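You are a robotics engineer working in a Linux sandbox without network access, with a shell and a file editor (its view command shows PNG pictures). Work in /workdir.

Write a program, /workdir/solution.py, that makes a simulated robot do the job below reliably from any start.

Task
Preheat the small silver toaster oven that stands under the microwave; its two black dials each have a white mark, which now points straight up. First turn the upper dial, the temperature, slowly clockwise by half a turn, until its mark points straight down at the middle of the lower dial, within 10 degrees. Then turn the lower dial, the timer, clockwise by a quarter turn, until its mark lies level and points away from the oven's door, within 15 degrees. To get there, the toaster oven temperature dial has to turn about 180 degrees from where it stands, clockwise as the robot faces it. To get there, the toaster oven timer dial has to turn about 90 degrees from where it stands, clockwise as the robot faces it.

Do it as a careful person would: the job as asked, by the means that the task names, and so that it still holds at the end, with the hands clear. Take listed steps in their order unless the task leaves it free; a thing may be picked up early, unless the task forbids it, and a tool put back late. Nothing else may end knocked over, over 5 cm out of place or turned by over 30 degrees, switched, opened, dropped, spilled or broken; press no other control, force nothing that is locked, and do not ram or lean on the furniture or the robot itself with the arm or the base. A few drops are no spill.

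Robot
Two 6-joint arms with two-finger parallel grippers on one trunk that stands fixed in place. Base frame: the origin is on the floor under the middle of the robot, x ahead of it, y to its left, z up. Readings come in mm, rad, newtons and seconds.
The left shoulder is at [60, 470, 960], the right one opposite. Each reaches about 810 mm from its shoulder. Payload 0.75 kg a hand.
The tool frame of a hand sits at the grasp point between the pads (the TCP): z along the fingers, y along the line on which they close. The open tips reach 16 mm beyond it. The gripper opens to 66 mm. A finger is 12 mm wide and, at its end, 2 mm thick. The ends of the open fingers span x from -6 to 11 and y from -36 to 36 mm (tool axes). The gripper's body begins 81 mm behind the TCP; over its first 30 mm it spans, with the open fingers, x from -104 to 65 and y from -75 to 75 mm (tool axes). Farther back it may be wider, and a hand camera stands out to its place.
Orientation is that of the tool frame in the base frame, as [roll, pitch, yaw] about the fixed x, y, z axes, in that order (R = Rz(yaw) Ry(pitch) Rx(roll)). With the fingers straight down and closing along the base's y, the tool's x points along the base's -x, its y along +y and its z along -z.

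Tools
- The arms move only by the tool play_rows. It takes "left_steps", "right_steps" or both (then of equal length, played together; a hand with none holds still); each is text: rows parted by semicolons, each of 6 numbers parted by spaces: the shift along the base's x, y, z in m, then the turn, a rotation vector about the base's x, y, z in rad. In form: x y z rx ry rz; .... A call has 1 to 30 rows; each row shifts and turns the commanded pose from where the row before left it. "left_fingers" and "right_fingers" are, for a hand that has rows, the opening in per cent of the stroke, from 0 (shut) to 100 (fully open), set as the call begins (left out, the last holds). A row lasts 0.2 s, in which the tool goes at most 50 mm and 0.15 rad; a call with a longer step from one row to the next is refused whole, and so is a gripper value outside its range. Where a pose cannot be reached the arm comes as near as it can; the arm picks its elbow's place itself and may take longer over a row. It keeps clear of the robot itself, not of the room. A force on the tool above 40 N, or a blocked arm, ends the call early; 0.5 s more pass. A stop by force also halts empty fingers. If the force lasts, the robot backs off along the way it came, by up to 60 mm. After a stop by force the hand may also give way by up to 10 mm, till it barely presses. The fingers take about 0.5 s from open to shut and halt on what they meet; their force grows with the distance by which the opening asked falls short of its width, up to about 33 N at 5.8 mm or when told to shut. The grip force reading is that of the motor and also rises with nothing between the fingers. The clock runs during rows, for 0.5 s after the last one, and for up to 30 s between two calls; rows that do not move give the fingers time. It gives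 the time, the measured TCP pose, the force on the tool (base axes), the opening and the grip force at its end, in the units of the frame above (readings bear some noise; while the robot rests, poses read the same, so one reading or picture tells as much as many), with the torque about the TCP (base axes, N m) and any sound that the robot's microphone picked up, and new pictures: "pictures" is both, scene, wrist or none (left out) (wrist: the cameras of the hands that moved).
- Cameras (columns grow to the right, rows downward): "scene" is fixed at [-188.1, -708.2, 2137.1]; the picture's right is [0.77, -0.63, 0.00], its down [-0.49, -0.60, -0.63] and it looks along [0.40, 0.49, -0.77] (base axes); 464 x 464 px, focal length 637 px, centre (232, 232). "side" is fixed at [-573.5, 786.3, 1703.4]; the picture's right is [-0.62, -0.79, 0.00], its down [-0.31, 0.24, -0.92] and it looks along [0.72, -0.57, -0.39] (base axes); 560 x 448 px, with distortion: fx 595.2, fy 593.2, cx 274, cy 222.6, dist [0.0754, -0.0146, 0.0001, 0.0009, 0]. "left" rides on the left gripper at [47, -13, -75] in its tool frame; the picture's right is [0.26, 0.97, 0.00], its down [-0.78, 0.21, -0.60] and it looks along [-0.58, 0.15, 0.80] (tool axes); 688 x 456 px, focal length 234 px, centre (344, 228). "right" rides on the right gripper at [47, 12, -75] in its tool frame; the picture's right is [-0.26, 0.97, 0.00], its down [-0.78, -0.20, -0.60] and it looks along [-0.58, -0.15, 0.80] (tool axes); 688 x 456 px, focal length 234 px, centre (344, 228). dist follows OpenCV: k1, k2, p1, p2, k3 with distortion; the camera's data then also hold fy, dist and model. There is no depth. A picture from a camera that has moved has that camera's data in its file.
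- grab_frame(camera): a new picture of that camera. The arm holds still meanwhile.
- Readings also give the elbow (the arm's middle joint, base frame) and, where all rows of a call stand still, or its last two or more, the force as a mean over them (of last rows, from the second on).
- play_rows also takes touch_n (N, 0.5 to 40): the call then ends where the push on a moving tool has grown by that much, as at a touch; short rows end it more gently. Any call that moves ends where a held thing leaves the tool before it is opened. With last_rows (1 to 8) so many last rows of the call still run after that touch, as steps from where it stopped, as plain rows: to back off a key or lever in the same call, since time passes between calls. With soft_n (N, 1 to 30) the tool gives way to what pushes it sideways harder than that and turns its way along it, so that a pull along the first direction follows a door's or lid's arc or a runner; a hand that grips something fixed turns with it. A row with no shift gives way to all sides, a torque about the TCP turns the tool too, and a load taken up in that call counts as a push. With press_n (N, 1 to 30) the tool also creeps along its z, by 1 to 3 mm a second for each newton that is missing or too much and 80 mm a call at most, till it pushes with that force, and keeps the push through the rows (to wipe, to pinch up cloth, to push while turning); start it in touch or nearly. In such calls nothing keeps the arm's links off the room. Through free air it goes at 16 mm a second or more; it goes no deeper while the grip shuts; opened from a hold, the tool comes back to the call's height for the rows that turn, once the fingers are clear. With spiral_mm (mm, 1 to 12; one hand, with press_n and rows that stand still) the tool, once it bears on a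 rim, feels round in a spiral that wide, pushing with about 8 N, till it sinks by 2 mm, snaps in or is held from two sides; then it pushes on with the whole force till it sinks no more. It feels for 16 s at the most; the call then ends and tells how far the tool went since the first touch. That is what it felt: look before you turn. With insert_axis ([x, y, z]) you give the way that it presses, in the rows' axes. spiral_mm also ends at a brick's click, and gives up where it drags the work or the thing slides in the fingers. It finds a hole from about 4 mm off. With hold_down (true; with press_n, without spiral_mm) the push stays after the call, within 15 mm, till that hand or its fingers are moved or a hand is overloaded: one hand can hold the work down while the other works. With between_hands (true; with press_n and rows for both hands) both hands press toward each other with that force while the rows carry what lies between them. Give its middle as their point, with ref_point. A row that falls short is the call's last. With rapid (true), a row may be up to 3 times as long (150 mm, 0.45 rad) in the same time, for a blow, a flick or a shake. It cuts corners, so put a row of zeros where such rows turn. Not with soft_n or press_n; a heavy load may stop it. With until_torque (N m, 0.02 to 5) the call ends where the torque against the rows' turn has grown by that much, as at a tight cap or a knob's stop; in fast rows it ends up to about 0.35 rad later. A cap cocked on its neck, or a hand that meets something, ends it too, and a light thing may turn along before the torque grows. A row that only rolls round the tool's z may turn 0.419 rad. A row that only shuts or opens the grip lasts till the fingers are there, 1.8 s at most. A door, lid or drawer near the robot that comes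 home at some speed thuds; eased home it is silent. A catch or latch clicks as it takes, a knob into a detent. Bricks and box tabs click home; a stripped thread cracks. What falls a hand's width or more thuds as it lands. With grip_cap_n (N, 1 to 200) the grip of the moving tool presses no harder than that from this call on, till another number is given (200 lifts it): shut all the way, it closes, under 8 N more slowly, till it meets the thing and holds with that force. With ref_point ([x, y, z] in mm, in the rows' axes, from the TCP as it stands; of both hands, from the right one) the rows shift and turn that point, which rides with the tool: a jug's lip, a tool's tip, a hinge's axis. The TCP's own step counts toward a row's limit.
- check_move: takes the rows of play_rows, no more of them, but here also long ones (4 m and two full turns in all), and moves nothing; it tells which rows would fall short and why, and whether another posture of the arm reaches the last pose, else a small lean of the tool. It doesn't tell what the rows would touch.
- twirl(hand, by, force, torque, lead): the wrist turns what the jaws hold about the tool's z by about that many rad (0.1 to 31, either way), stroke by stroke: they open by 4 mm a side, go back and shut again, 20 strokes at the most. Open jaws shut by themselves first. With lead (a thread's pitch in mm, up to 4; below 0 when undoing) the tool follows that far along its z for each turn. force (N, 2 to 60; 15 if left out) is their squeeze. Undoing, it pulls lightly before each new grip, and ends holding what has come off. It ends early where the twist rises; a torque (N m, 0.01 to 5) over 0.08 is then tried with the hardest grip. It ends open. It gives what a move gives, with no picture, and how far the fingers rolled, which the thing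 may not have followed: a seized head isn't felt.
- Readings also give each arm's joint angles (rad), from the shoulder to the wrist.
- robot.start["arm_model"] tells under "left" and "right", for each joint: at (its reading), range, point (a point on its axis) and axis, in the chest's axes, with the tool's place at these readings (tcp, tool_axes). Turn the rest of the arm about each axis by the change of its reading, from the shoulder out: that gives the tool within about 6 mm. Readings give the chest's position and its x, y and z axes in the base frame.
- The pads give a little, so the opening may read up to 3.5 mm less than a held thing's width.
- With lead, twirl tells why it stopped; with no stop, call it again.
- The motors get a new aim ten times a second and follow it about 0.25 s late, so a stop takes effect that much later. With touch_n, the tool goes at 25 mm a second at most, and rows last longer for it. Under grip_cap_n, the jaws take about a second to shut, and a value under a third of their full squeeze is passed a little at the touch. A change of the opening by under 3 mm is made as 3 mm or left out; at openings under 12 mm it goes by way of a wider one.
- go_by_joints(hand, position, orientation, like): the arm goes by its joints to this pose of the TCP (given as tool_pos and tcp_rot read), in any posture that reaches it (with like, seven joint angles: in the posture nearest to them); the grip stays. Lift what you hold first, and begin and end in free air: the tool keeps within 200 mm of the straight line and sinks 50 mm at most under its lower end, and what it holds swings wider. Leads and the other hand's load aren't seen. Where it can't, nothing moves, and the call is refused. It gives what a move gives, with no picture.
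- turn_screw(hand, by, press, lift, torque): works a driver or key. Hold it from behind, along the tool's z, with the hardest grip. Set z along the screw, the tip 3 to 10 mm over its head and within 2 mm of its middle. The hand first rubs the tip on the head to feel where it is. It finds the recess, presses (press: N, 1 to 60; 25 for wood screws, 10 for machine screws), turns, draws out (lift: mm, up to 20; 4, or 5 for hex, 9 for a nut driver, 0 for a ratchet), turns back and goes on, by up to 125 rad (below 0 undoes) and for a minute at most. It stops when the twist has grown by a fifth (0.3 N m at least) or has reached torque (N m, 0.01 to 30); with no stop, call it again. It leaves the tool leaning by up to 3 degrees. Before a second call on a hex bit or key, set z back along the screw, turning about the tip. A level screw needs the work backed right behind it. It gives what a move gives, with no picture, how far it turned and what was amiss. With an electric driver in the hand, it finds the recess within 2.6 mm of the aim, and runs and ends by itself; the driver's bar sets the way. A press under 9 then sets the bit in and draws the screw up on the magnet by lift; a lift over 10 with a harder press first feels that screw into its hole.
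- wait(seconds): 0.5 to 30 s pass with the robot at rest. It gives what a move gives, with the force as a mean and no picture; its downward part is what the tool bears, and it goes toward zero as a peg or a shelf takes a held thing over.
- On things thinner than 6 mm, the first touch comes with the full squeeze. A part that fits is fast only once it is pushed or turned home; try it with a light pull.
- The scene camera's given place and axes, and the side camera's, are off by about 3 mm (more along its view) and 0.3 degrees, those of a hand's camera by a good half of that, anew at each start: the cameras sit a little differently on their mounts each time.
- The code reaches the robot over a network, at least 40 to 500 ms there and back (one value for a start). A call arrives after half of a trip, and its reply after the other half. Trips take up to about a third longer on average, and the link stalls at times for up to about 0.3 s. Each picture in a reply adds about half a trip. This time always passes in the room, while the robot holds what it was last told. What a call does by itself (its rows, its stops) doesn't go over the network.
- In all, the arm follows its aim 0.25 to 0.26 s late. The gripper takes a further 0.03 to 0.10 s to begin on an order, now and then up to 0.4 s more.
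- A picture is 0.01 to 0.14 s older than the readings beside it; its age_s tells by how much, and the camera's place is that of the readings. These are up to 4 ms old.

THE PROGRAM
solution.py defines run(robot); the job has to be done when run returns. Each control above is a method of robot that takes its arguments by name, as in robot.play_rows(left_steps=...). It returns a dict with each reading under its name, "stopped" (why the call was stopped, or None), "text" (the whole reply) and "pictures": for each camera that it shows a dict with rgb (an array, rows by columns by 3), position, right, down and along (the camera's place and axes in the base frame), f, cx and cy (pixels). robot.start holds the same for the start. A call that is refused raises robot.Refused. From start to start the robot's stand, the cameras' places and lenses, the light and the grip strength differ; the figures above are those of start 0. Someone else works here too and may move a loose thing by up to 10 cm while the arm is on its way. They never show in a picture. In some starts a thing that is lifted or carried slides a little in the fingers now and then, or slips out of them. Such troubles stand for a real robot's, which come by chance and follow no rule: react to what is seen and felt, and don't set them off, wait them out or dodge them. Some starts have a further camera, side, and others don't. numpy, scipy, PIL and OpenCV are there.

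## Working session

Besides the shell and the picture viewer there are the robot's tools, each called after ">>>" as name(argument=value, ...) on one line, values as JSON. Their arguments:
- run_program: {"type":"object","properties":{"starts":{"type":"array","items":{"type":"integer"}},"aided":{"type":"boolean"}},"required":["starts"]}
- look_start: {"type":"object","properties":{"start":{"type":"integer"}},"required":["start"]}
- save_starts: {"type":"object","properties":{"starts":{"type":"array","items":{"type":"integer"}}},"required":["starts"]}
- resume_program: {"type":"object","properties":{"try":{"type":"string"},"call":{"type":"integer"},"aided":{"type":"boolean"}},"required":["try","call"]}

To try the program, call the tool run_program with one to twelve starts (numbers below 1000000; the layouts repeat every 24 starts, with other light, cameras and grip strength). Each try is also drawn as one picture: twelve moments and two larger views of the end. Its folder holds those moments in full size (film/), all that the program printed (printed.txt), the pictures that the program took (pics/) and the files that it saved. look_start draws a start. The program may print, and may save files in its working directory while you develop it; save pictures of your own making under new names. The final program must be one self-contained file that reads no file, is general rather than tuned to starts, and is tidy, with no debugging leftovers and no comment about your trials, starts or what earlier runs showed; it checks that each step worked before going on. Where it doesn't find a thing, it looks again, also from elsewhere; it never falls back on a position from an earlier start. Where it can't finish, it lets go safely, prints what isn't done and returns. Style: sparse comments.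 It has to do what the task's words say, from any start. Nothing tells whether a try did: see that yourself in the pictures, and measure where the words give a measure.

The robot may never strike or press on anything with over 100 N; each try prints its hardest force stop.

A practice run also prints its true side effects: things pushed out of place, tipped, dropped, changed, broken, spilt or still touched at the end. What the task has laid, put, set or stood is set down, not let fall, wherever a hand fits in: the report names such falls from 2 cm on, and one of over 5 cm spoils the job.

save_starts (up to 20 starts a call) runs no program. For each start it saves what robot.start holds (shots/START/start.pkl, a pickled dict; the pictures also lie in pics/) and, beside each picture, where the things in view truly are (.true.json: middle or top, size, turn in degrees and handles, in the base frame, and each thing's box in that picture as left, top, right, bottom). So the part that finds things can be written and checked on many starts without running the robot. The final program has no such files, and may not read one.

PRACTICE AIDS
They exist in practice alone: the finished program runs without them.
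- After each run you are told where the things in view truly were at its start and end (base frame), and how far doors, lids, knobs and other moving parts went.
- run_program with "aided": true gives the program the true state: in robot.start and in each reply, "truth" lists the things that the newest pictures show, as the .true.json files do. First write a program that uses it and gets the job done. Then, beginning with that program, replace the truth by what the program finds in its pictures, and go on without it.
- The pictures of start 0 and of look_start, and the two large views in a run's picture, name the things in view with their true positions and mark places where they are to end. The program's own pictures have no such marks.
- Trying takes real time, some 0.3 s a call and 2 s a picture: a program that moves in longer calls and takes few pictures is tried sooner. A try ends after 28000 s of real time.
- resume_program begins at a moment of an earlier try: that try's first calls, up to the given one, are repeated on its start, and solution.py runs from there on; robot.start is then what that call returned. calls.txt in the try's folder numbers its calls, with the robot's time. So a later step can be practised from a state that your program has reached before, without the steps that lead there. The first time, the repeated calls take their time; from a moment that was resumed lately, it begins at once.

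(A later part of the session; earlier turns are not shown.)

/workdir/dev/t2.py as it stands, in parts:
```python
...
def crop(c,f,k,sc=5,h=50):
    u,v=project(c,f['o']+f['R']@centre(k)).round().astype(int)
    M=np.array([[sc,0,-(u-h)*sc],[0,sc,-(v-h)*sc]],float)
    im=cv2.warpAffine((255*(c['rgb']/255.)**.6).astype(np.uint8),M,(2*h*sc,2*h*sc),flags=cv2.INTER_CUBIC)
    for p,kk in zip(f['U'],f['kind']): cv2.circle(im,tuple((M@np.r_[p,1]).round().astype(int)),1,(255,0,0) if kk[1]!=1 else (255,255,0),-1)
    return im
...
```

View /workdir/runs/011_start1201/film.png

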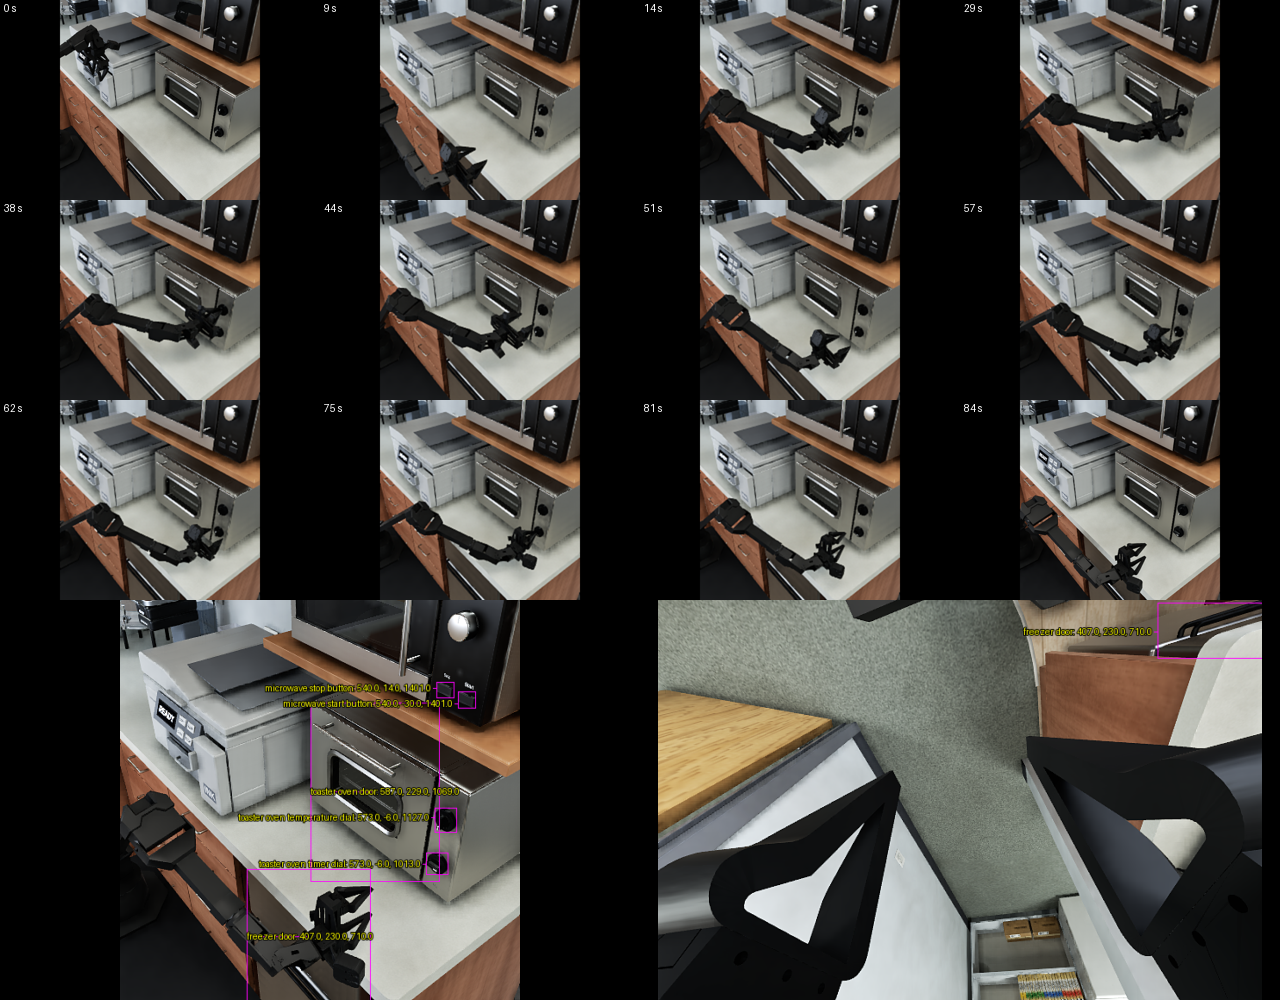

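>>> run_program(starts=[1212,1213,1214,1215,1216,1217,1218,1219,1220,1221,1222,1223])

```text
start 1212: the program ran to its end; ended at 73 s after 33 calls; force stops 0; side effects: none; picture: runs/012_start1212/film.png
truly, at the start (base frame, mm): toaster oven temperature dial middle [473.0, 44.0, 1127.0], turned to 0.0 degrees (shut 0.0, open 270.0); toaster oven timer dial middle [473.0, 44.0, 1013.0], turned to 0.0 degrees (shut 0.0, open 270.0); copier ink door middle [276.0, 611.0, 1009.0], turned to 0.0 degrees (shut 0.0, open 105.0); ink cartridge middle [345.0, 610.0, 1003.0], turned -90.0 degrees; copier scan key middle [280.0, 705.0, 1102.0], slid to -0.0 (shut 0.0, open 2.0); copier stop key middle [269.0, 705.0, 1070.0], slid to -0.0 (shut 0.0, open 2.0); copier copy key middle [280.0, 750.0, 1102.0], slid to -0.0 (shut 0.0, open 2.0); toaster oven door middle [487.0, 279.0, 1069.0], turned to -0.0 degrees (shut 0.0, open 88.0); copier clean key middle [269.0, 750.0, 1070.0], slid to -0.0 (shut 0.0, open 2.0); copier middle [468.0, 790.0, 1019.0], turned -90.0 degrees; copier lid middle [484.0, 836.0, 1164.0], turned to -0.0 degrees (shut 0.0, open 43.0); microwave door middle [456.0, 291.0, 1506.0], turned to 0.0 degrees (shut 0.0, open 100.0); microwave turntable middle [626.0, 283.0, 1398.0], turned to 0.0 degrees (shut 0.0, open 90.0)
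truly, at the end (base frame, mm): toaster oven temperature dial middle [473.0, 44.0, 1127.0], turned to 181.9 degrees (shut 0.0, open 270.0); toaster oven timer dial middle [473.0, 44.0, 1013.0], turned to 88.9 degrees (shut 0.0, open 270.0); toaster oven door middle [487.0, 279.0, 1069.0], turned to -0.0 degrees (shut 0.0, open 88.0); freezer door middle [307.0, 280.0, 710.0], turned to 0.0 degrees (shut 0.0, open 105.0); microwave stop button middle [440.0, 64.0, 1401.0], slid to -0.0 (shut 0.0, open 2.0); microwave start button middle [440.0, 20.0, 1401.0], slid to -0.0 (shut 0.0, open 2.0)
truly, parts that move: toaster oven temperature dial turns from 0 (shut) to 270 (open) degrees: 0 at the start, 0 to 181.9 on the way, 181.9 at the end; toaster oven timer dial turns from 0 (shut) to 270 (open) degrees: 0 at the start, 0 to 89.8 on the way, 88.9 at the end; copier ink door turns from 0 (shut) to 105 (open) degrees: 0 at the start, 0 to 0 on the way, 0 at the end; copier scan key slides from 0 (shut) to 2 (open) mm: -0 at the start, -0 to -0 on the way, -0 at the end; copier stop key slides from 0 (shut) to 2 (open) mm: -0 at the start, -0 to -0 on the way, -0 at the end; copier copy key slides from 0 (shut) to 2 (open) mm: -0 at the start, -0 to -0 on the way, -0 at the end; toaster oven door turns from 0 (shut) to 88 (open) degrees: -0 at the start, -0 to -0 on the way, -0 at the end; copier clean key slides from 0 (shut) to 2 (open) mm: -0 at the start, -0 to -0 on the way, -0 at the end
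The temperature dial stands at 180 degrees.
The timer dial stands at 88 degrees.

start 1213: the program ran to its end; ended at 88 s after 35 calls; force stops 0; side effects: none; picture: runs/012_start1213/film.png
truly, at the start (base frame, mm): toaster oven temperature dial middle [573.0, -6.0, 1127.0], turned to 0.0 degrees (shut 0.0, open 270.0); toaster oven timer dial middle [573.0, -6.0, 1013.0], turned to 0.0 degrees (shut 0.0, open 270.0); copier ink door middle [376.0, 561.0, 1009.0], turned to 0.0 degrees (shut 0.0, open 105.0); ink cartridge middle [445.0, 560.0, 1003.0], turned -90.0 degrees; copier clean key middle [369.0, 700.0, 1070.0], slid to -0.0 (shut 0.0, open 2.0); toaster oven door middle [587.0, 229.0, 1069.0], turned to -0.0 degrees (shut 0.0, open 88.0); copier paper drawer middle [517.0, 740.0, 933.0], slid to 0.0 (shut 0.0, open 280.0); copier middle [568.0, 740.0, 1019.0], turned -90.0 degrees; copier lid middle [584.0, 786.0, 1164.0], turned to -0.0 degrees (shut 0.0, open 43.0); paper stack middle [560.0, 740.0, 929.0], turned -90.0 degrees
truly, at the end (base frame, mm): toaster oven temperature dial middle [573.0, -6.0, 1127.0], turned to 180.1 degrees (shut 0.0, open 270.0); toaster oven timer dial middle [573.0, -6.0, 1013.0], turned to 89.7 degrees (shut 0.0, open 270.0); toaster oven door middle [587.0, 229.0, 1069.0], turned to -0.0 degrees (shut 0.0, open 88.0); freezer door middle [407.0, 230.0, 710.0], turned to 0.0 degrees (shut 0.0, open 105.0); microwave stop button middle [540.0, 14.0, 1401.0], slid to -0.0 (shut 0.0, open 2.0); microwave start button middle [540.0, -30.0, 1401.0], slid to -0.0 (shut 0.0, open 2.0)
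truly, parts that move: toaster oven temperature dial turns from 0 (shut) to 270 (open) degrees: 0 at the start, 0 to 180.1 on the way, 180.1 at the end; toaster oven timer dial turns from 0 (shut) to 270 (open) degrees: 0 at the start, 0 to 90.7 on the way, 89.7 at the end; copier ink door turns from 0 (shut) to 105 (open) degrees: 0 at the start, 0 to 0 on the way, 0 at the end; copier clean key slides from 0 (shut) to 2 (open) mm: -0 at the start, -0 to -0 on the way, -0 at the end; toaster oven door turns from 0 (shut) to 88 (open) degrees: -0 at the start, -0 to -0 on the way, -0 at the end; copier paper drawer slides from 0 (shut) to 280 (open) mm: 0 at the start, 0 to 0 on the way, 0 at the end; copier lid turns from 0 (shut) to 43 (open) degrees: -0 at the start, -0 to -0 on the way, -0 at the end; freezer door turns from 0 (shut) to 105 (open) degrees: 0 at the start, 0 to 0 on the way, 0 at the end
The temperature dial stands at 179 degrees.
The timer dial stands at 89 degrees.

start 1214: the program ran to its end; ended at 83 s after 33 calls; force stops 0; side effects: none; picture: runs/012_start1214/film.png
truly, at the start (base frame, mm): toaster oven temperature dial middle [573.0, -6.0, 1127.0], turned to 0.0 degrees (shut 0.0, open 270.0); toaster oven timer dial middle [573.0, -6.0, 1013.0], turned to 0.0 degrees (shut 0.0, open 270.0); copier ink door middle [376.0, 561.0, 1009.0], turned to 0.0 degrees (shut 0.0, open 105.0); ink cartridge middle [445.0, 560.0, 1003.0], turned -90.0 degrees; copier clean key middle [369.0, 700.0, 1070.0], slid to -0.0 (shut 0.0, open 2.0); toaster oven door middle [587.0, 229.0, 1069.0], turned to -0.0 degrees (shut 0.0, open 88.0); copier paper drawer middle [517.0, 740.0, 933.0], slid to 0.0 (shut 0.0,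 open 280.0); copier middle [568.0, 740.0, 1019.0], turned -90.0 degrees; copier lid middle [584.0, 786.0, 1164.0], turned to -0.0 degrees (shut 0.0, open 43.0); paper stack middle [560.0, 740.0, 929.0], turned -90.0 degrees
truly, at the end (base frame, mm): toaster oven temperature dial middle [573.0, -6.0, 1127.0], turned to 182.6 degrees (shut 0.0, open 270.0); toaster oven timer dial middle [573.0, -6.0, 1013.0], turned to 89.4 degrees (shut 0.0, open 270.0); toaster oven door middle [587.0, 229.0, 1069.0], turned to -0.0 degrees (shut 0.0, open 88.0); freezer door middle [407.0, 230.0, 710.0], turned to 0.0 degrees (shut 0.0, open 105.0); microwave stop button middle [540.0, 14.0, 1401.0], slid to -0.0 (shut 0.0, open 2.0); microwave start button middle [540.0, -30.0, 1401.0], slid to -0.0 (shut 0.0, open 2.0)
truly, parts that move: toaster oven temperature dial turns from 0 (shut) to 270 (open) degrees: 0 at the start, 0 to 182.6 on the way, 182.6 at the end; toaster oven timer dial turns from 0 (shut) to 270 (open) degrees: 0 at the start, 0 to 90.3 on the way, 89.4 at the end; copier ink door turns from 0 (shut) to 105 (open) degrees: 0 at the start, 0 to 0 on the way, 0 at the end; copier clean key slides from 0 (shut) to 2 (open) mm: -0 at the start, -0 to -0 on the way, -0 at the end; toaster oven door turns from 0 (shut) to 88 (open) degrees: -0 at the start, -0 to -0 on the way, -0 at the end; copier paper drawer slides from 0 (shut) to 280 (open) mm: 0 at the start, 0 to 0 on the way, 0 at the end; copier lid turns from 0 (shut) to 43 (open) degrees: -0 at the start, -0 to -0 on the way, -0 at the end; microwave stop button slides from 0 (shut) to 2 (open) mm: -0 at the start, -0 to -0 on the way, -0 at the end
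The temperature dial stands at 182 degrees.
The timer dial stands at 89 degrees.

start 1215: the program ran to its end; ended at 71 s after 31 calls; force stops 0; side effects: none; picture: runs/012_start1215/film.png
truly, at the start (base frame, mm): toaster oven temperature dial middle [473.0, 44.0, 1127.0], turned to 0.0 degrees (shut 0.0, open 270.0); toaster oven timer dial middle [473.0, 44.0, 1013.0], turned to 0.0 degrees (shut 0.0, open 270.0); copier ink door middle [276.0, 611.0, 1009.0], turned to 0.0 degrees (shut 0.0, open 105.0); ink cartridge middle [345.0, 610.0, 1003.0], turned -90.0 degrees; copier scan key middle [280.0, 705.0, 1102.0], slid to -0.0 (shut 0.0, open 2.0); copier stop key middle [269.0, 705.0, 1070.0], slid to -0.0 (shut 0.0, open 2.0); toaster oven door middle [487.0, 279.0, 1069.0], turned to -0.0 degrees (shut 0.0, open 88.0); copier clean key middle [269.0, 750.0, 1070.0], slid to -0.0 (shut 0.0, open 2.0); copier middle [468.0, 790.0, 1019.0], turned -90.0 degrees; copier paper drawer middle [417.0, 790.0, 933.0], slid to 0.0 (shut 0.0, open 280.0); copier lid middle [484.0, 836.0, 1164.0], turned to -0.0 degrees (shut 0.0, open 43.0); microwave door middle [456.0, 291.0, 1506.0], turned to 0.0 degrees (shut 0.0, open 100.0)
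truly, at the end (base frame, mm): toaster oven temperature dial middle [473.0, 44.0, 1127.0], turned to 180.2 degrees (shut 0.0, open 270.0); toaster oven timer dial middle [473.0, 44.0, 1013.0], turned to 90.0 degrees (shut 0.0, open 270.0); toaster oven door middle [487.0, 279.0, 1069.0], turned to -0.0 degrees (shut 0.0, open 88.0); freezer door middle [307.0, 280.0, 710.0], turned to 0.0 degrees (shut 0.0, open 105.0); microwave stop button middle [440.0, 64.0, 1401.0], slid to -0.0 (shut 0.0, open 2.0); microwave start button middle [440.0, 20.0, 1401.0], slid to -0.0 (shut 0.0, open 2.0)
truly, parts that move: toaster oven temperature dial turns from 0 (shut) to 270 (open) degrees: 0 at the start, 0 to 180.2 on the way, 180.2 at the end; toaster oven timer dial turns from 0 (shut) to 270 (open) degrees: 0 at the start, 0 to 90.9 on the way, 90 at the end; copier ink door turns from 0 (shut) to 105 (open) degrees: 0 at the start, 0 to 0 on the way, 0 at the end; copier scan key slides from 0 (shut) to 2 (open) mm: -0 at the start, -0 to -0 on the way, -0 at the end; copier stop key slides from 0 (shut) to 2 (open) mm: -0 at the start, -0 to -0 on the way, -0 at the end; toaster oven door turns from 0 (shut) to 88 (open) degrees: -0 at the start, -0 to -0 on the way, -0 at the end; copier clean key slides from 0 (shut) to 2 (open) mm: -0 at the start, -0 to -0 on the way, -0 at the end; copier paper drawer slides from 0 (shut) to 280 (open) mm: 0 at the start, 0 to 0 on the way, 0 at the end
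The temperature dial stands at 179 degrees.
The timer dial stands at 89 degrees.

start 1216: the program ran to its end; ended at 73 s after 31 calls; force stops 0; side effects: none; picture: runs/012_start1216/film.png
truly, at the start (base frame, mm): toaster oven temperature dial middle [573.0, -6.0, 1127.0], turned to 0.0 degrees (shut 0.0, open 270.0); toaster oven timer dial middle [573.0, -6.0, 1013.0], turned to 0.0 degrees (shut 0.0, open 270.0); copier ink door middle [376.0, 561.0, 1009.0], turned to 0.0 degrees (shut 0.0, open 105.0); copier scan key middle [380.0, 655.0, 1102.0], slid to -0.0 (shut 0.0, open 2.0); ink cartridge middle [445.0, 560.0, 1003.0], turned -90.0 degrees; toaster oven door middle [587.0, 229.0, 1069.0], turned to -0.0 degrees (shut 0.0, open 88.0); copier paper drawer middle [517.0, 740.0, 933.0], slid to 0.0 (shut 0.0, open 280.0); copier middle [568.0, 740.0, 1019.0], turned -90.0 degrees; copier lid middle [584.0, 786.0, 1164.0], turned to -0.0 degrees (shut 0.0, open 43.0); paper stack middle [560.0, 740.0, 929.0], turned -90.0 degrees
truly, at the end (base frame, mm): toaster oven temperature dial middle [573.0, -6.0, 1127.0], turned to 182.0 degrees (shut 0.0, open 270.0); toaster oven timer dial middle [573.0, -6.0, 1013.0], turned to 89.4 degrees (shut 0.0, open 270.0); toaster oven door middle [587.0, 229.0, 1069.0], turned to -0.0 degrees (shut 0.0, open 88.0); freezer door middle [407.0, 230.0, 710.0], turned to 0.0 degrees (shut 0.0, open 105.0); microwave start button middle [540.0, -30.0, 1401.0], slid to -0.0 (shut 0.0, open 2.0); microwave stop button middle [540.0, 14.0, 1401.0], slid to -0.0 (shut 0.0, open 2.0)
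truly, parts that move: toaster oven temperature dial turns from 0 (shut) to 270 (open) degrees: 0 at the start, 0 to 182 on the way, 182 at the end; toaster oven timer dial turns from 0 (shut) to 270 (open) degrees: 0 at the start, 0 to 90.1 on the way, 89.4 at the end; copier ink door turns from 0 (shut) to 105 (open) degrees: 0 at the start, 0 to 0 on the way, 0 at the end; copier scan key slides from 0 (shut) to 2 (open) mm: -0 at the start, -0 to -0 on the way, -0 at the end; toaster oven door turns from 0 (shut) to 88 (open) degrees: -0 at the start, -0 to -0 on the way, -0 at the end; copier paper drawer slides from 0 (shut) to 280 (open) mm: 0 at the start, 0 to 0 on the way, 0 at the end; copier lid turns from 0 (shut) to 43 (open) degrees: -0 at the start, -0 to -0 on the way, -0 at the end; microwave stop button slides from 0 (shut) to 2 (open) mm: -0 at the start, -0 to -0 on the way, -0 at the end
The temperature dial stands at 181 degrees.
The timer dial stands at 87 degrees.

start 1217: the program ran to its end; ended at 81 s after 37 calls; force stops 0; side effects: none; picture: runs/012_start1217/film.png
truly, at the start (base frame, mm): toaster oven temperature dial middle [523.0, 44.0, 1127.0], turned to 0.0 degrees (shut 0.0, open 270.0); toaster oven timer dial middle [523.0, 44.0, 1013.0], turned to 0.0 degrees (shut 0.0, open 270.0); copier ink door middle [326.0, 611.0, 1009.0], turned to 0.0 degrees (shut 0.0, open 105.0); copier scan key middle [330.0, 705.0, 1102.0], slid to -0.0 (shut 0.0, open 2.0); copier stop key middle [319.0, 705.0, 1070.0], slid to -0.0 (shut 0.0, open 2.0); copier copy key middle [330.0, 750.0, 1102.0], slid to -0.0 (shut 0.0, open 2.0); copier clean key middle [319.0, 750.0, 1070.0], slid to -0.0 (shut 0.0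, open 2.0); toaster oven door middle [537.0, 279.0, 1069.0], turned to -0.0 degrees (shut 0.0, open 88.0); copier paper drawer middle [467.0, 790.0, 933.0], slid to 0.0 (shut 0.0, open 280.0); copier middle [518.0, 790.0, 1019.0], turned -90.0 degrees; copier lid middle [534.0, 836.0, 1164.0], turned to -0.0 degrees (shut 0.0, open 43.0); microwave door middle [506.0, 291.0, 1506.0], turned to 0.0 degrees (shut 0.0, open 100.0)
truly, at the end (base frame, mm): toaster oven temperature dial middle [523.0, 44.0, 1127.0], turned to 180.9 degrees (shut 0.0, open 270.0); toaster oven timer dial middle [523.0, 44.0, 1013.0], turned to 89.3 degrees (shut 0.0, open 270.0); toaster oven door middle [537.0, 279.0, 1069.0], turned to -0.0 degrees (shut 0.0, open 88.0); freezer door middle [357.0, 280.0, 710.0], turned to 0.0 degrees (shut 0.0, open 105.0); microwave stop button middle [490.0, 64.0, 1401.0], slid to -0.0 (shut 0.0, open 2.0); microwave start button middle [490.0, 20.0, 1401.0], slid to -0.0 (shut 0.0, open 2.0)
truly, parts that move: toaster oven temperature dial turns from 0 (shut) to 270 (open) degrees: 0 at the start, 0 to 180.9 on the way, 180.9 at the end; toaster oven timer dial turns from 0 (shut) to 270 (open) degrees: 0 at the start, 0 to 90.2 on the way, 89.3 at the end; copier ink door turns from 0 (shut) to 105 (open) degrees: 0 at the start, 0 to 0 on the way, 0 at the end; copier scan key slides from 0 (shut) to 2 (open) mm: -0 at the start, -0 to -0 on the way, -0 at the end; copier stop key slides from 0 (shut) to 2 (open) mm: -0 at the start, -0 to -0 on the way, -0 at the end; copier copy key slides from 0 (shut) to 2 (open) mm: -0 at the start, -0 to -0 on the way, -0 at the end; copier clean key slides from 0 (shut) to 2 (open) mm: -0 at the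 start, -0 to -0 on the way, -0 at the end; toaster oven door turns from 0 (shut) to 88 (open) degrees: -0 at the start, -0 to -0 on the way, -0 at the end
The temperature dial stands at 179 degrees.
The timer dial stands at 89 degrees.

start 1218: the program ran to its end; ended at 73 s after 31 calls; force stops 0; side effects: none; picture: runs/012_start1218/film.png
truly, at the start (base frame, mm): toaster oven temperature dial middle [573.0, -6.0, 1127.0], turned to 0.0 degrees (shut 0.0, open 270.0); toaster oven timer dial middle [573.0, -6.0, 1013.0], turned to 0.0 degrees (shut 0.0, open 270.0); copier ink door middle [376.0, 561.0, 1009.0], turned to 0.0 degrees (shut 0.0, open 105.0); ink cartridge middle [445.0, 560.0, 1003.0], turned -90.0 degrees; copier clean key middle [369.0, 700.0, 1070.0], slid to -0.0 (shut 0.0, open 2.0); toaster oven door middle [587.0, 229.0, 1069.0], turned to -0.0 degrees (shut 0.0, open 88.0); copier paper drawer middle [517.0, 740.0, 933.0], slid to 0.0 (shut 0.0, open 280.0); copier middle [568.0, 740.0, 1019.0], turned -90.0 degrees; copier lid middle [584.0, 786.0, 1164.0], turned to -0.0 degrees (shut 0.0, open 43.0); paper stack middle [560.0, 740.0, 929.0], turned -90.0 degrees
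truly, at the end (base frame, mm): toaster oven temperature dial middle [573.0, -6.0, 1127.0], turned to 180.5 degrees (shut 0.0, open 270.0); toaster oven timer dial middle [573.0, -6.0, 1013.0], turned to 89.9 degrees (shut 0.0, open 270.0); toaster oven door middle [587.0, 229.0, 1069.0], turned to -0.0 degrees (shut 0.0, open 88.0); freezer door middle [407.0, 230.0, 710.0], turned to 0.0 degrees (shut 0.0, open 105.0); microwave stop button middle [540.0, 14.0, 1401.0], slid to -0.0 (shut 0.0, open 2.0); microwave start button middle [540.0, -30.0, 1401.0], slid to -0.0 (shut 0.0, open 2.0)
truly, parts that move: toaster oven temperature dial turns from 0 (shut) to 270 (open) degrees: 0 at the start, 0 to 180.5 on the way, 180.5 at the end; toaster oven timer dial turns from 0 (shut) to 270 (open) degrees: 0 at the start, 0 to 90.7 on the way, 89.9 at the end; copier ink door turns from 0 (shut) to 105 (open) degrees: 0 at the start, 0 to 0 on the way, 0 at the end; copier clean key slides from 0 (shut) to 2 (open) mm: -0 at the start, -0 to -0 on the way, -0 at the end; toaster oven door turns from 0 (shut) to 88 (open) degrees: -0 at the start, -0 to -0 on the way, -0 at the end; copier paper drawer slides from 0 (shut) to 280 (open) mm: 0 at the start, 0 to 0 on the way, 0 at the end; copier lid turns from 0 (shut) to 43 (open) degrees: -0 at the start, -0 to -0 on the way, -0 at the end; freezer door turns from 0 (shut) to 105 (open) degrees: 0 at the start, 0 to 0 on the way, 0 at the end
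The temperature dial stands at 179 degrees.
The timer dial stands at 89 degrees.

start 1219: the program ran to its end; ended at 84 s after 33 calls; force stops 0; side effects: none; picture: runs/012_start1219/film.png
truly, at the start (base frame, mm): toaster oven temperature dial middle [573.0, -6.0, 1127.0], turned to 0.0 degrees (shut 0.0, open 270.0); toaster oven timer dial middle [573.0, -6.0, 1013.0], turned to 0.0 degrees (shut 0.0, open 270.0); copier ink door middle [376.0, 561.0, 1009.0], turned to 0.0 degrees (shut 0.0, open 105.0); ink cartridge middle [445.0, 560.0, 1003.0], turned -90.0 degrees; copier clean key middle [369.0, 700.0, 1070.0], slid to -0.0 (shut 0.0, open 2.0); toaster oven door middle [587.0, 229.0, 1069.0], turned to -0.0 degrees (shut 0.0, open 88.0); copier paper drawer middle [517.0, 740.0, 933.0], slid to 0.0 (shut 0.0, open 280.0); copier middle [568.0, 740.0, 1019.0], turned -90.0 degrees; copier lid middle [584.0, 786.0, 1164.0], turned to -0.0 degrees (shut 0.0, open 43.0); paper stack middle [560.0, 740.0, 929.0], turned -90.0 degrees
truly, at the end (base frame, mm): toaster oven temperature dial middle [573.0, -6.0, 1127.0], turned to 179.8 degrees (shut 0.0, open 270.0); toaster oven timer dial middle [573.0, -6.0, 1013.0], turned to 89.8 degrees (shut 0.0, open 270.0); toaster oven door middle [587.0, 229.0, 1069.0], turned to -0.0 degrees (shut 0.0, open 88.0); freezer door middle [407.0, 230.0, 710.0], turned to 0.0 degrees (shut 0.0, open 105.0); microwave stop button middle [540.0, 14.0, 1401.0], slid to -0.0 (shut 0.0, open 2.0); microwave start button middle [540.0, -30.0, 1401.0], slid to -0.0 (shut 0.0, open 2.0)
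truly, parts that move: toaster oven temperature dial turns from 0 (shut) to 270 (open) degrees: 0 at the start, 0 to 179.8 on the way, 179.8 at the end; toaster oven timer dial turns from 0 (shut) to 270 (open) degrees: 0 at the start, 0 to 90.8 on the way, 89.8 at the end; copier ink door turns from 0 (shut) to 105 (open) degrees: 0 at the start, 0 to 0 on the way, 0 at the end; copier clean key slides from 0 (shut) to 2 (open) mm: -0 at the start, -0 to -0 on the way, -0 at the end; toaster oven door turns from 0 (shut) to 88 (open) degrees: -0 at the start, -0 to -0 on the way, -0 at the end; copier paper drawer slides from 0 (shut) to 280 (open) mm: 0 at the start, 0 to 0 on the way, 0 at the end; copier lid turns from 0 (shut) to 43 (open) degrees: -0 at the start, -0 to -0 on the way, -0 at the end; freezer door turns from 0 (shut) to 105 (open) degrees: 0 at the start, 0 to 0 on the way, 0 at the end
The temperature dial stands at 178 degrees.
The timer dial stands at 89 degrees.

start 1220: the program ran to its end; ended at 108 s after 51 calls; force stops 1, the hardest at 40 N; side effects: none; picture: runs/012_start1220/film.png
truly, at the start (base frame, mm): toaster oven temperature dial middle [573.0, -6.0, 1127.0], turned to 0.0 degrees (shut 0.0, open 270.0); toaster oven timer dial middle [573.0, -6.0, 1013.0], turned to 0.0 degrees (shut 0.0, open 270.0); copier ink door middle [376.0, 561.0, 1009.0], turned to 0.0 degrees (shut 0.0, open 105.0); copier scan key middle [380.0, 655.0, 1102.0], slid to -0.0 (shut 0.0, open 2.0); copier stop key middle [369.0, 655.0, 1070.0], slid to -0.0 (shut 0.0, open 2.0); ink cartridge middle [445.0, 560.0, 1003.0], turned -90.0 degrees; copier copy key middle [380.0, 700.0, 1102.0], slid to -0.0 (shut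 0.0, open 2.0); copier clean key middle [369.0, 700.0, 1070.0], slid to -0.0 (shut 0.0, open 2.0); toaster oven door middle [587.0, 229.0, 1069.0], turned to -0.0 degrees (shut 0.0, open 88.0); copier paper drawer middle [517.0, 740.0, 933.0], slid to 0.0 (shut 0.0, open 280.0); copier middle [568.0, 740.0, 1019.0], turned -90.0 degrees; copier lid middle [584.0, 786.0, 1164.0], turned to -0.0 degrees (shut 0.0, open 43.0); paper stack middle [560.0, 740.0, 929.0], turned -90.0 degrees
truly, at the end (base frame, mm): toaster oven temperature dial middle [573.0, -6.0, 1127.0], turned to 181.9 degrees (shut 0.0, open 270.0); toaster oven timer dial middle [573.0, -6.0, 1013.0], turned to 89.5 degrees (shut 0.0, open 270.0); toaster oven door middle [587.0, 229.0, 1069.0], turned to -0.0 degrees (shut 0.0, open 88.0); freezer door middle [407.0, 230.0, 710.0], turned to 0.0 degrees (shut 0.0, open 105.0); microwave stop button middle [540.0, 14.0, 1401.0], slid to -0.0 (shut 0.0, open 2.0); microwave start button middle [540.0, -30.0, 1401.0], slid to -0.0 (shut 0.0, open 2.0)
truly, parts that move: toaster oven temperature dial turns from 0 (shut) to 270 (open) degrees: 0 at the start, 0 to 181.9 on the way, 181.9 at the end; toaster oven timer dial turns from 0 (shut) to 270 (open) degrees: 0 at the start, 0 to 90.4 on the way, 89.5 at the end; copier ink door turns from 0 (shut) to 105 (open) degrees: 0 at the start, 0 to 0 on the way, 0 at the end; copier scan key slides from 0 (shut) to 2 (open) mm: -0 at the start, -0 to -0 on the way, -0 at the end; copier stop key slides from 0 (shut) to 2 (open) mm: -0 at the start, -0 to -0 on the way, -0 at the end; copier copy key slides from 0 (shut) to 2 (open) mm: -0 at the start, -0 to -0 on the way, -0 at the end; copier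 clean key slides from 0 (shut) to 2 (open) mm: -0 at the start, -0 to -0 on the way, -0 at the end; toaster oven door turns from 0 (shut) to 88 (open) degrees: -0 at the start, -0 to -0 on the way, -0 at the end
The temperature dial stands at 181 degrees.
The timer dial stands at 89 degrees.

start 1221: the program ran to its end; ended at 99 s after 49 calls; force stops 0; side effects: none; picture: runs/012_start1221/film.png
truly, at the start (base frame, mm): toaster oven temperature dial middle [573.0, -6.0, 1127.0], turned to 0.0 degrees (shut 0.0, open 270.0); toaster oven timer dial middle [573.0, -6.0, 1013.0], turned to 0.0 degrees (shut 0.0, open 270.0); copier ink door middle [376.0, 561.0, 1009.0], turned to 0.0 degrees (shut 0.0, open 105.0); ink cartridge middle [445.0, 560.0, 1003.0], turned -90.0 degrees; copier clean key middle [369.0, 700.0, 1070.0], slid to -0.0 (shut 0.0, open 2.0); toaster oven door middle [587.0, 229.0, 1069.0], turned to -0.0 degrees (shut 0.0, open 88.0); copier paper drawer middle [517.0, 740.0, 933.0], slid to 0.0 (shut 0.0, open 280.0); copier middle [568.0, 740.0, 1019.0], turned -90.0 degrees; copier lid middle [584.0, 786.0, 1164.0], turned to -0.0 degrees (shut 0.0, open 43.0); paper stack middle [560.0, 740.0, 929.0], turned -90.0 degrees
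truly, at the end (base frame, mm): toaster oven temperature dial middle [573.0, -6.0, 1127.0], turned to 178.1 degrees (shut 0.0, open 270.0); toaster oven timer dial middle [573.0, -6.0, 1013.0], turned to 90.1 degrees (shut 0.0, open 270.0); toaster oven door middle [587.0, 229.0, 1069.0], turned to -0.0 degrees (shut 0.0, open 88.0); freezer door middle [407.0, 230.0, 710.0], turned to 0.0 degrees (shut 0.0, open 105.0); microwave stop button middle [540.0, 14.0, 1401.0], slid to -0.0 (shut 0.0, open 2.0); microwave start button middle [540.0, -30.0, 1401.0], slid to -0.0 (shut 0.0, open 2.0)
truly, parts that move: toaster oven temperature dial turns from 0 (shut) to 270 (open) degrees: 0 at the start, 0 to 178.1 on the way, 178.1 at the end; toaster oven timer dial turns from 0 (shut) to 270 (open) degrees: 0 at the start, 0 to 91 on the way, 90.1 at the end; copier ink door turns from 0 (shut) to 105 (open) degrees: 0 at the start, 0 to 0 on the way, 0 at the end; copier clean key slides from 0 (shut) to 2 (open) mm: -0 at the start, -0 to -0 on the way, -0 at the end; toaster oven door turns from 0 (shut) to 88 (open) degrees: -0 at the start, -0 to -0 on the way, -0 at the end; copier paper drawer slides from 0 (shut) to 280 (open) mm: 0 at the start, 0 to 0 on the way, 0 at the end; copier lid turns from 0 (shut) to 43 (open) degrees: -0 at the start, -0 to -0 on the way, -0 at the end; freezer door turns from 0 (shut) to 105 (open) degrees: 0 at the start, 0 to 0 on the way, 0 at the end
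The temperature dial stands at 178 degrees.
The timer dial stands at 90 degrees.

start 1222: the program ran to its end; ended at 77 s after 31 calls; force stops 0; side effects: none; picture: runs/012_start1222/film.png
truly, at the start (base frame, mm): toaster oven temperature dial middle [573.0, -6.0, 1127.0], turned to 0.0 degrees (shut 0.0, open 270.0); toaster oven timer dial middle [573.0, -6.0, 1013.0], turned to 0.0 degrees (shut 0.0, open 270.0); copier ink door middle [376.0, 561.0, 1009.0], turned to 0.0 degrees (shut 0.0, open 105.0); copier scan key middle [380.0, 655.0, 1102.0], slid to -0.0 (shut 0.0, open 2.0); ink cartridge middle [445.0, 560.0, 1003.0], turned -90.0 degrees; toaster oven door middle [587.0, 229.0, 1069.0], turned to -0.0 degrees (shut 0.0, open 88.0); copier paper drawer middle [517.0, 740.0, 933.0], slid to 0.0 (shut 0.0, open 280.0); copier middle [568.0, 740.0, 1019.0], turned -90.0 degrees; copier lid middle [584.0, 786.0, 1164.0], turned to -0.0 degrees (shut 0.0, open 43.0)
truly, at the end (base frame, mm): toaster oven temperature dial middle [573.0, -6.0, 1127.0], turned to 181.0 degrees (shut 0.0, open 270.0); toaster oven timer dial middle [573.0, -6.0, 1013.0], turned to 89.0 degrees (shut 0.0, open 270.0); toaster oven door middle [587.0, 229.0, 1069.0], turned to -0.0 degrees (shut 0.0, open 88.0); freezer door middle [407.0, 230.0, 710.0], turned to 0.0 degrees (shut 0.0, open 105.0); microwave stop button middle [540.0, 14.0, 1401.0], slid to -0.0 (shut 0.0, open 2.0); microwave start button middle [540.0, -30.0, 1401.0], slid to -0.0 (shut 0.0, open 2.0)
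truly, parts that move: toaster oven temperature dial turns from 0 (shut) to 270 (open) degrees: 0 at the start, 0 to 181 on the way, 181 at the end; toaster oven timer dial turns from 0 (shut) to 270 (open) degrees: 0 at the start, 0 to 89.8 on the way, 89 at the end; copier ink door turns from 0 (shut) to 105 (open) degrees: 0 at the start, 0 to 0 on the way, 0 at the end; copier scan key slides from 0 (shut) to 2 (open) mm: -0 at the start, -0 to -0 on the way, -0 at the end; toaster oven door turns from 0 (shut) to 88 (open) degrees: -0 at the start, -0 to -0 on the way, -0 at the end; copier paper drawer slides from 0 (shut) to 280 (open) mm: 0 at the start, 0 to 0 on the way, 0 at the end; copier lid turns from 0 (shut) to 43 (open) degrees: -0 at the start, -0 to -0 on the way, -0 at the end; microwave stop button slides from 0 (shut) to 2 (open) mm: -0 at the start, -0 to -0 on the way, -0 at the end
The temperature dial stands at 179 degrees.
The timer dial stands at 88 degrees.

start 1223: the program ran to its end; ended at 74 s after 33 calls; force stops 0; side effects: none; picture: runs/012_start1223/film.png
truly, at the start (base frame, mm): toaster oven temperature dial middle [523.0, 44.0, 1127.0], turned to 0.0 degrees (shut 0.0, open 270.0); toaster oven timer dial middle [523.0, 44.0, 1013.0], turned to 0.0 degrees (shut 0.0, open 270.0); copier ink door middle [326.0, 611.0, 1009.0], turned to 0.0 degrees (shut 0.0, open 105.0); copier scan key middle [330.0, 705.0, 1102.0], slid to -0.0 (shut 0.0, open 2.0); copier stop key middle [319.0, 705.0, 1070.0], slid to -0.0 (shut 0.0, open 2.0); copier copy key middle [330.0, 750.0, 1102.0], slid to -0.0 (shut 0.0, open 2.0); copier clean key middle [319.0, 750.0, 1070.0], slid to -0.0 (shut 0.0,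 open 2.0); toaster oven door middle [537.0, 279.0, 1069.0], turned to -0.0 degrees (shut 0.0, open 88.0); copier paper drawer middle [467.0, 790.0, 933.0], slid to 0.0 (shut 0.0, open 280.0); copier middle [518.0, 790.0, 1019.0], turned -90.0 degrees; copier lid middle [534.0, 836.0, 1164.0], turned to -0.0 degrees (shut 0.0, open 43.0); microwave door middle [506.0, 291.0, 1506.0], turned to 0.0 degrees (shut 0.0, open 100.0)
truly, at the end (base frame, mm): toaster oven temperature dial middle [523.0, 44.0, 1127.0], turned to 181.6 degrees (shut 0.0, open 270.0); toaster oven timer dial middle [523.0, 44.0, 1013.0], turned to 88.7 degrees (shut 0.0, open 270.0); toaster oven door middle [537.0, 279.0, 1069.0], turned to -0.0 degrees (shut 0.0, open 88.0); freezer door middle [357.0, 280.0, 710.0], turned to 0.0 degrees (shut 0.0, open 105.0); microwave stop button middle [490.0, 64.0, 1401.0], slid to -0.0 (shut 0.0, open 2.0); microwave start button middle [490.0, 20.0, 1401.0], slid to -0.0 (shut 0.0, open 2.0)
truly, parts that move: toaster oven temperature dial turns from 0 (shut) to 270 (open) degrees: 0 at the start, 0 to 181.6 on the way, 181.6 at the end; toaster oven timer dial turns from 0 (shut) to 270 (open) degrees: 0 at the start, 0 to 89.5 on the way, 88.7 at the end; copier ink door turns from 0 (shut) to 105 (open) degrees: 0 at the start, 0 to 0 on the way, 0 at the end; copier scan key slides from 0 (shut) to 2 (open) mm: -0 at the start, -0 to -0 on the way, -0 at the end; copier stop key slides from 0 (shut) to 2 (open) mm: -0 at the start, -0 to -0 on the way, -0 at the end; copier copy key slides from 0 (shut) to 2 (open) mm: -0 at the start, -0 to -0 on the way, -0 at the end; copier clean key slides from 0 (shut) to 2 (open) mm: -0 at the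 start, -0 to -0 on the way, -0 at the end; toaster oven door turns from 0 (shut) to 88 (open) degrees: -0 at the start, -0 to -0 on the way, -0 at the end
The temperature dial stands at 180 degrees.
The timer dial stands at 88 degrees.
```

```bash
cd /workdir && ls runs/012_start1220 runs/012_start1220/pics && cut -c1-260 runs/012_start1220/calls.txt; echo; cut -c1-260 runs/012_start1221/calls.txt
```

```text
runs/012_start1220:
calls.txt
film
film.png
pics
printed.txt
solution.py

runs/012_start1220/pics:
000_left.json
000_left.png
000_right.json
000_right.png
000_scene.json
000_scene.png
000_side.json
000_side.png
004_left.json
004_left.png
007_left.json
007_left.png
009_left.json
009_left.png
012_left.json
012_left.png
014_left.json
014_left.png
017_left.json
017_left.png
019_left.json
019_left.png
024_left.json
024_left.png
027_left.json
027_left.png
029_left.json
029_left.png
032_left.json
032_left.png
034_left.json
034_left.png
044_left.json
044_left.png
048_left.json
048_left.png
051_left.json
051_left.png
053_left.json
053_left.png
056_left.json
056_left.png
064_left.json
064_left.png
1 4.5 s play_rows
2 8.7 s play_rows
3 8.9 s grab_frame
4 15.0 s play_rows
5 15.2 s grab_frame
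6 18.3 s play_rows
7 18.6 s grab_frame
8 22.2 s play_rows
9 22.4 s grab_frame
10 24.8 s play_rows
11 25.1 s grab_frame
12 27.3 s play_rows
13 27.6 s grab_frame
14 29.9 s play_rows
15 30.1 s grab_frame
16 32.1 s play_rows
17 34.1 s play_rows
18 36.7 s play_rows
19 36.9 s grab_frame
20 40.0 s play_rows
21 40.2 s grab_frame
22 43.6 s play_rows
23 43.8 s grab_frame
24 46.1 s play_rows
25 46.4 s grab_frame
26 48.8 s play_rows
27 49.1 s grab_frame
28 51.6 s play_rows
29 56.7 s play_rows
30 61.5 s play_rows
31 66.2 s play_rows
32 68.2 s play_rows
33 70.7 s play_rows
34 71.0 s grab_frame
35 74.9 s play_rows
36 77.9 s play_rows
37 78.2 s grab_frame
38 81.2 s play_rows
39 81.5 s grab_frame
40 84.8 s play_rows
41 85.0 s grab_frame
42 87.5 s play_rows
43 87.7 s grab_frame
44 90.3 s play_rows
45 94.3 s play_rows
46 98.0 s play_rows
47 100.2 s play_rows
48 102.9 s play_rows
49 103.1 s grab_frame
50 105.4 s play_rows
51 108.1 s play_rows

1 4.5 s play_rows
2 8.6 s play_rows
3 8.7 s grab_frame
4 13.9 s play_rows
5 14.0 s grab_frame
6 17.4 s play_rows
7 17.6 s grab_frame
8 20.6 s play_rows
9 20.7 s grab_frame
10 23.1 s play_rows
11 23.3 s grab_frame
12 25.5 s play_rows
13 25.7 s grab_frame
14 27.9 s play_rows
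15 28.1 s grab_frame
16 30.3 s play_rows
17 30.5 s grab_frame
18 32.8 s play_rows
19 32.9 s grab_frame
20 35.2 s play_rows
21 35.3 s grab_frame
22 38.1 s play_rows
23 38.3 s grab_frame
24 41.2 s play_rows
25 41.3 s grab_frame
26 44.5 s play_rows
27 44.6 s grab_frame
28 47.1 s play_rows
29 51.9 s play_rows
30 56.6 s play_rows
31 61.2 s play_rows
32 63.3 s play_rows
33 65.8 s play_rows
34 66.0 s grab_frame
35 69.6 s play_rows
36 72.4 s play_rows
37 72.6 s grab_frame
38 75.5 s play_rows
39 75.7 s grab_frame
40 78.7 s play_rows
41 78.8 s grab_frame
42 81.5 s play_rows
43 85.3 s play_rows
44 89.2 s play_rows
45 91.3 s play_rows
46 93.8 s play_rows
47 93.9 s grab_frame
48 96.0 s play_rows
49 98.7 s play_rows
```

View /workdir/runs/012_start1220/film.png

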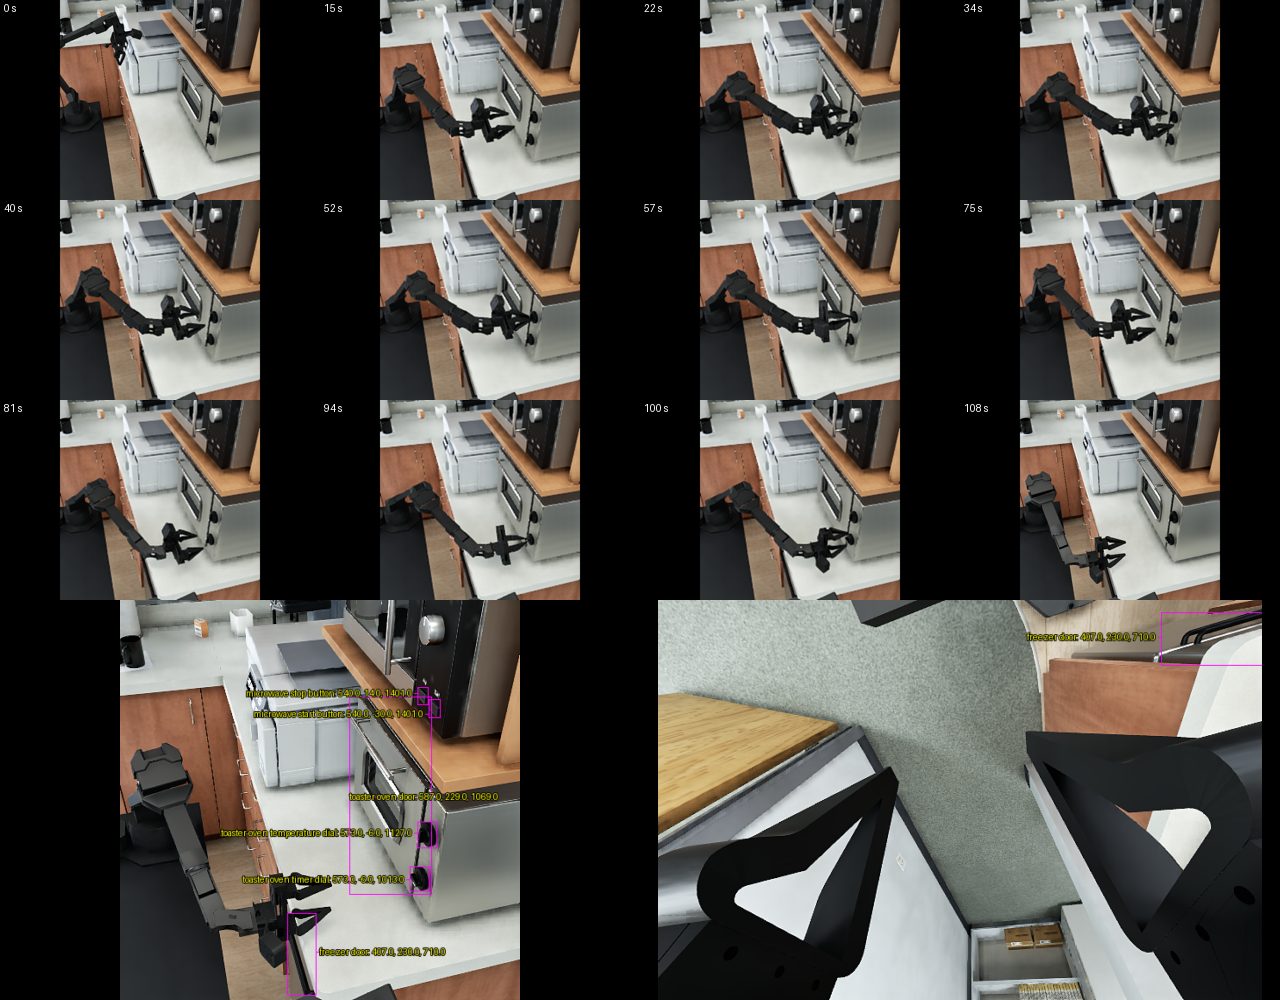

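```bash
cd /workdir && cat runs/012_start1220/pics/017_left.json; echo; ls runs/012_start1220/film; ls dev; python3 - <<'E'
from PIL import Image, ImageDraw
import glob
names=['012','014','017','019','024','029','032','034']
W,H=344,228
sheet=Image.new('RGB',(W*4,H*2))
for i,n in enumerate(names):
    im=Image.open(f'runs/012_start1220/pics/{n}_left.png').convert('RGB').crop((172,40,516,268))
    ImageDraw.Draw(im).text((4,4),n,fill=(255,255,0))
    sheet.paste(im,(W*(i%4),H*(i//4)))
sheet.save('dev/sheet_1220.png')
E
```

```text
{"position": [480.0, -9.6, 1073.8], "right": [0.0084, 0.9567, -0.2911], "down": [-0.5809, 0.2416, 0.7774], "along": [0.814, 0.1625, 0.5577], "f": 234.4, "cx": 344.0, "cy": 228.0, "age_s": 0.031}
00_0s.png
01_15s.png
02_22s.png
03_34s.png
04_40s.png
05_52s.png
06_57s.png
07_75s.png
08_81s.png
09_94s.png
10_100s.png
11_108s.png
an1.py
an2.py
data.py
faults.py
fingers.pkl
fits.pkl
fits2.pkl
fmax24.npy
hook.py
kin.py
mont.py
rect.py
src.py
src_v1.py
t1.py
t10.py
t11.py
t12.py
t2.py
t3.py
t4.py
t5.py
t6.py
t7.py
t8.py
t9.py
vis.py
```

View /workdir/dev/sheet_1220.png

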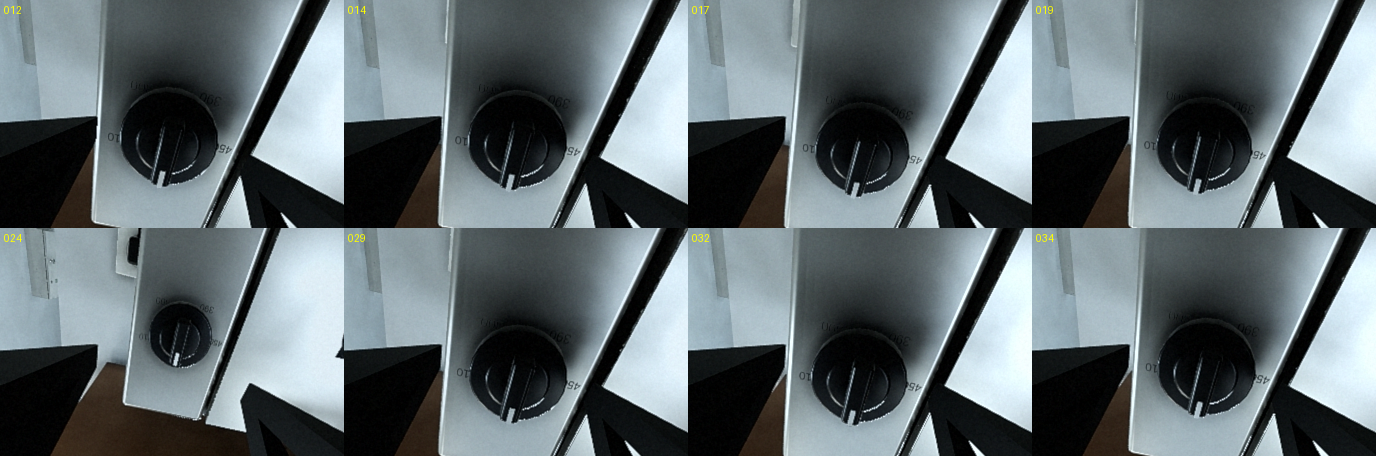

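```bash
cd /workdir && cp solution.py dev/final_1f572f8a.py && cat > solution.py <<'E'
def run(robot):
    s = robot.start
    print("stopped:", s.get("stopped"))
    print("\n".join(l for l in s["text"].splitlines() if not l.startswith("right_"))[:1500])
E
md5sum dev/final_1f572f8a.py
```

```text
1f572f8a11dc0026cc88e4a3ecc7c51d  dev/final_1f572f8a.py
```

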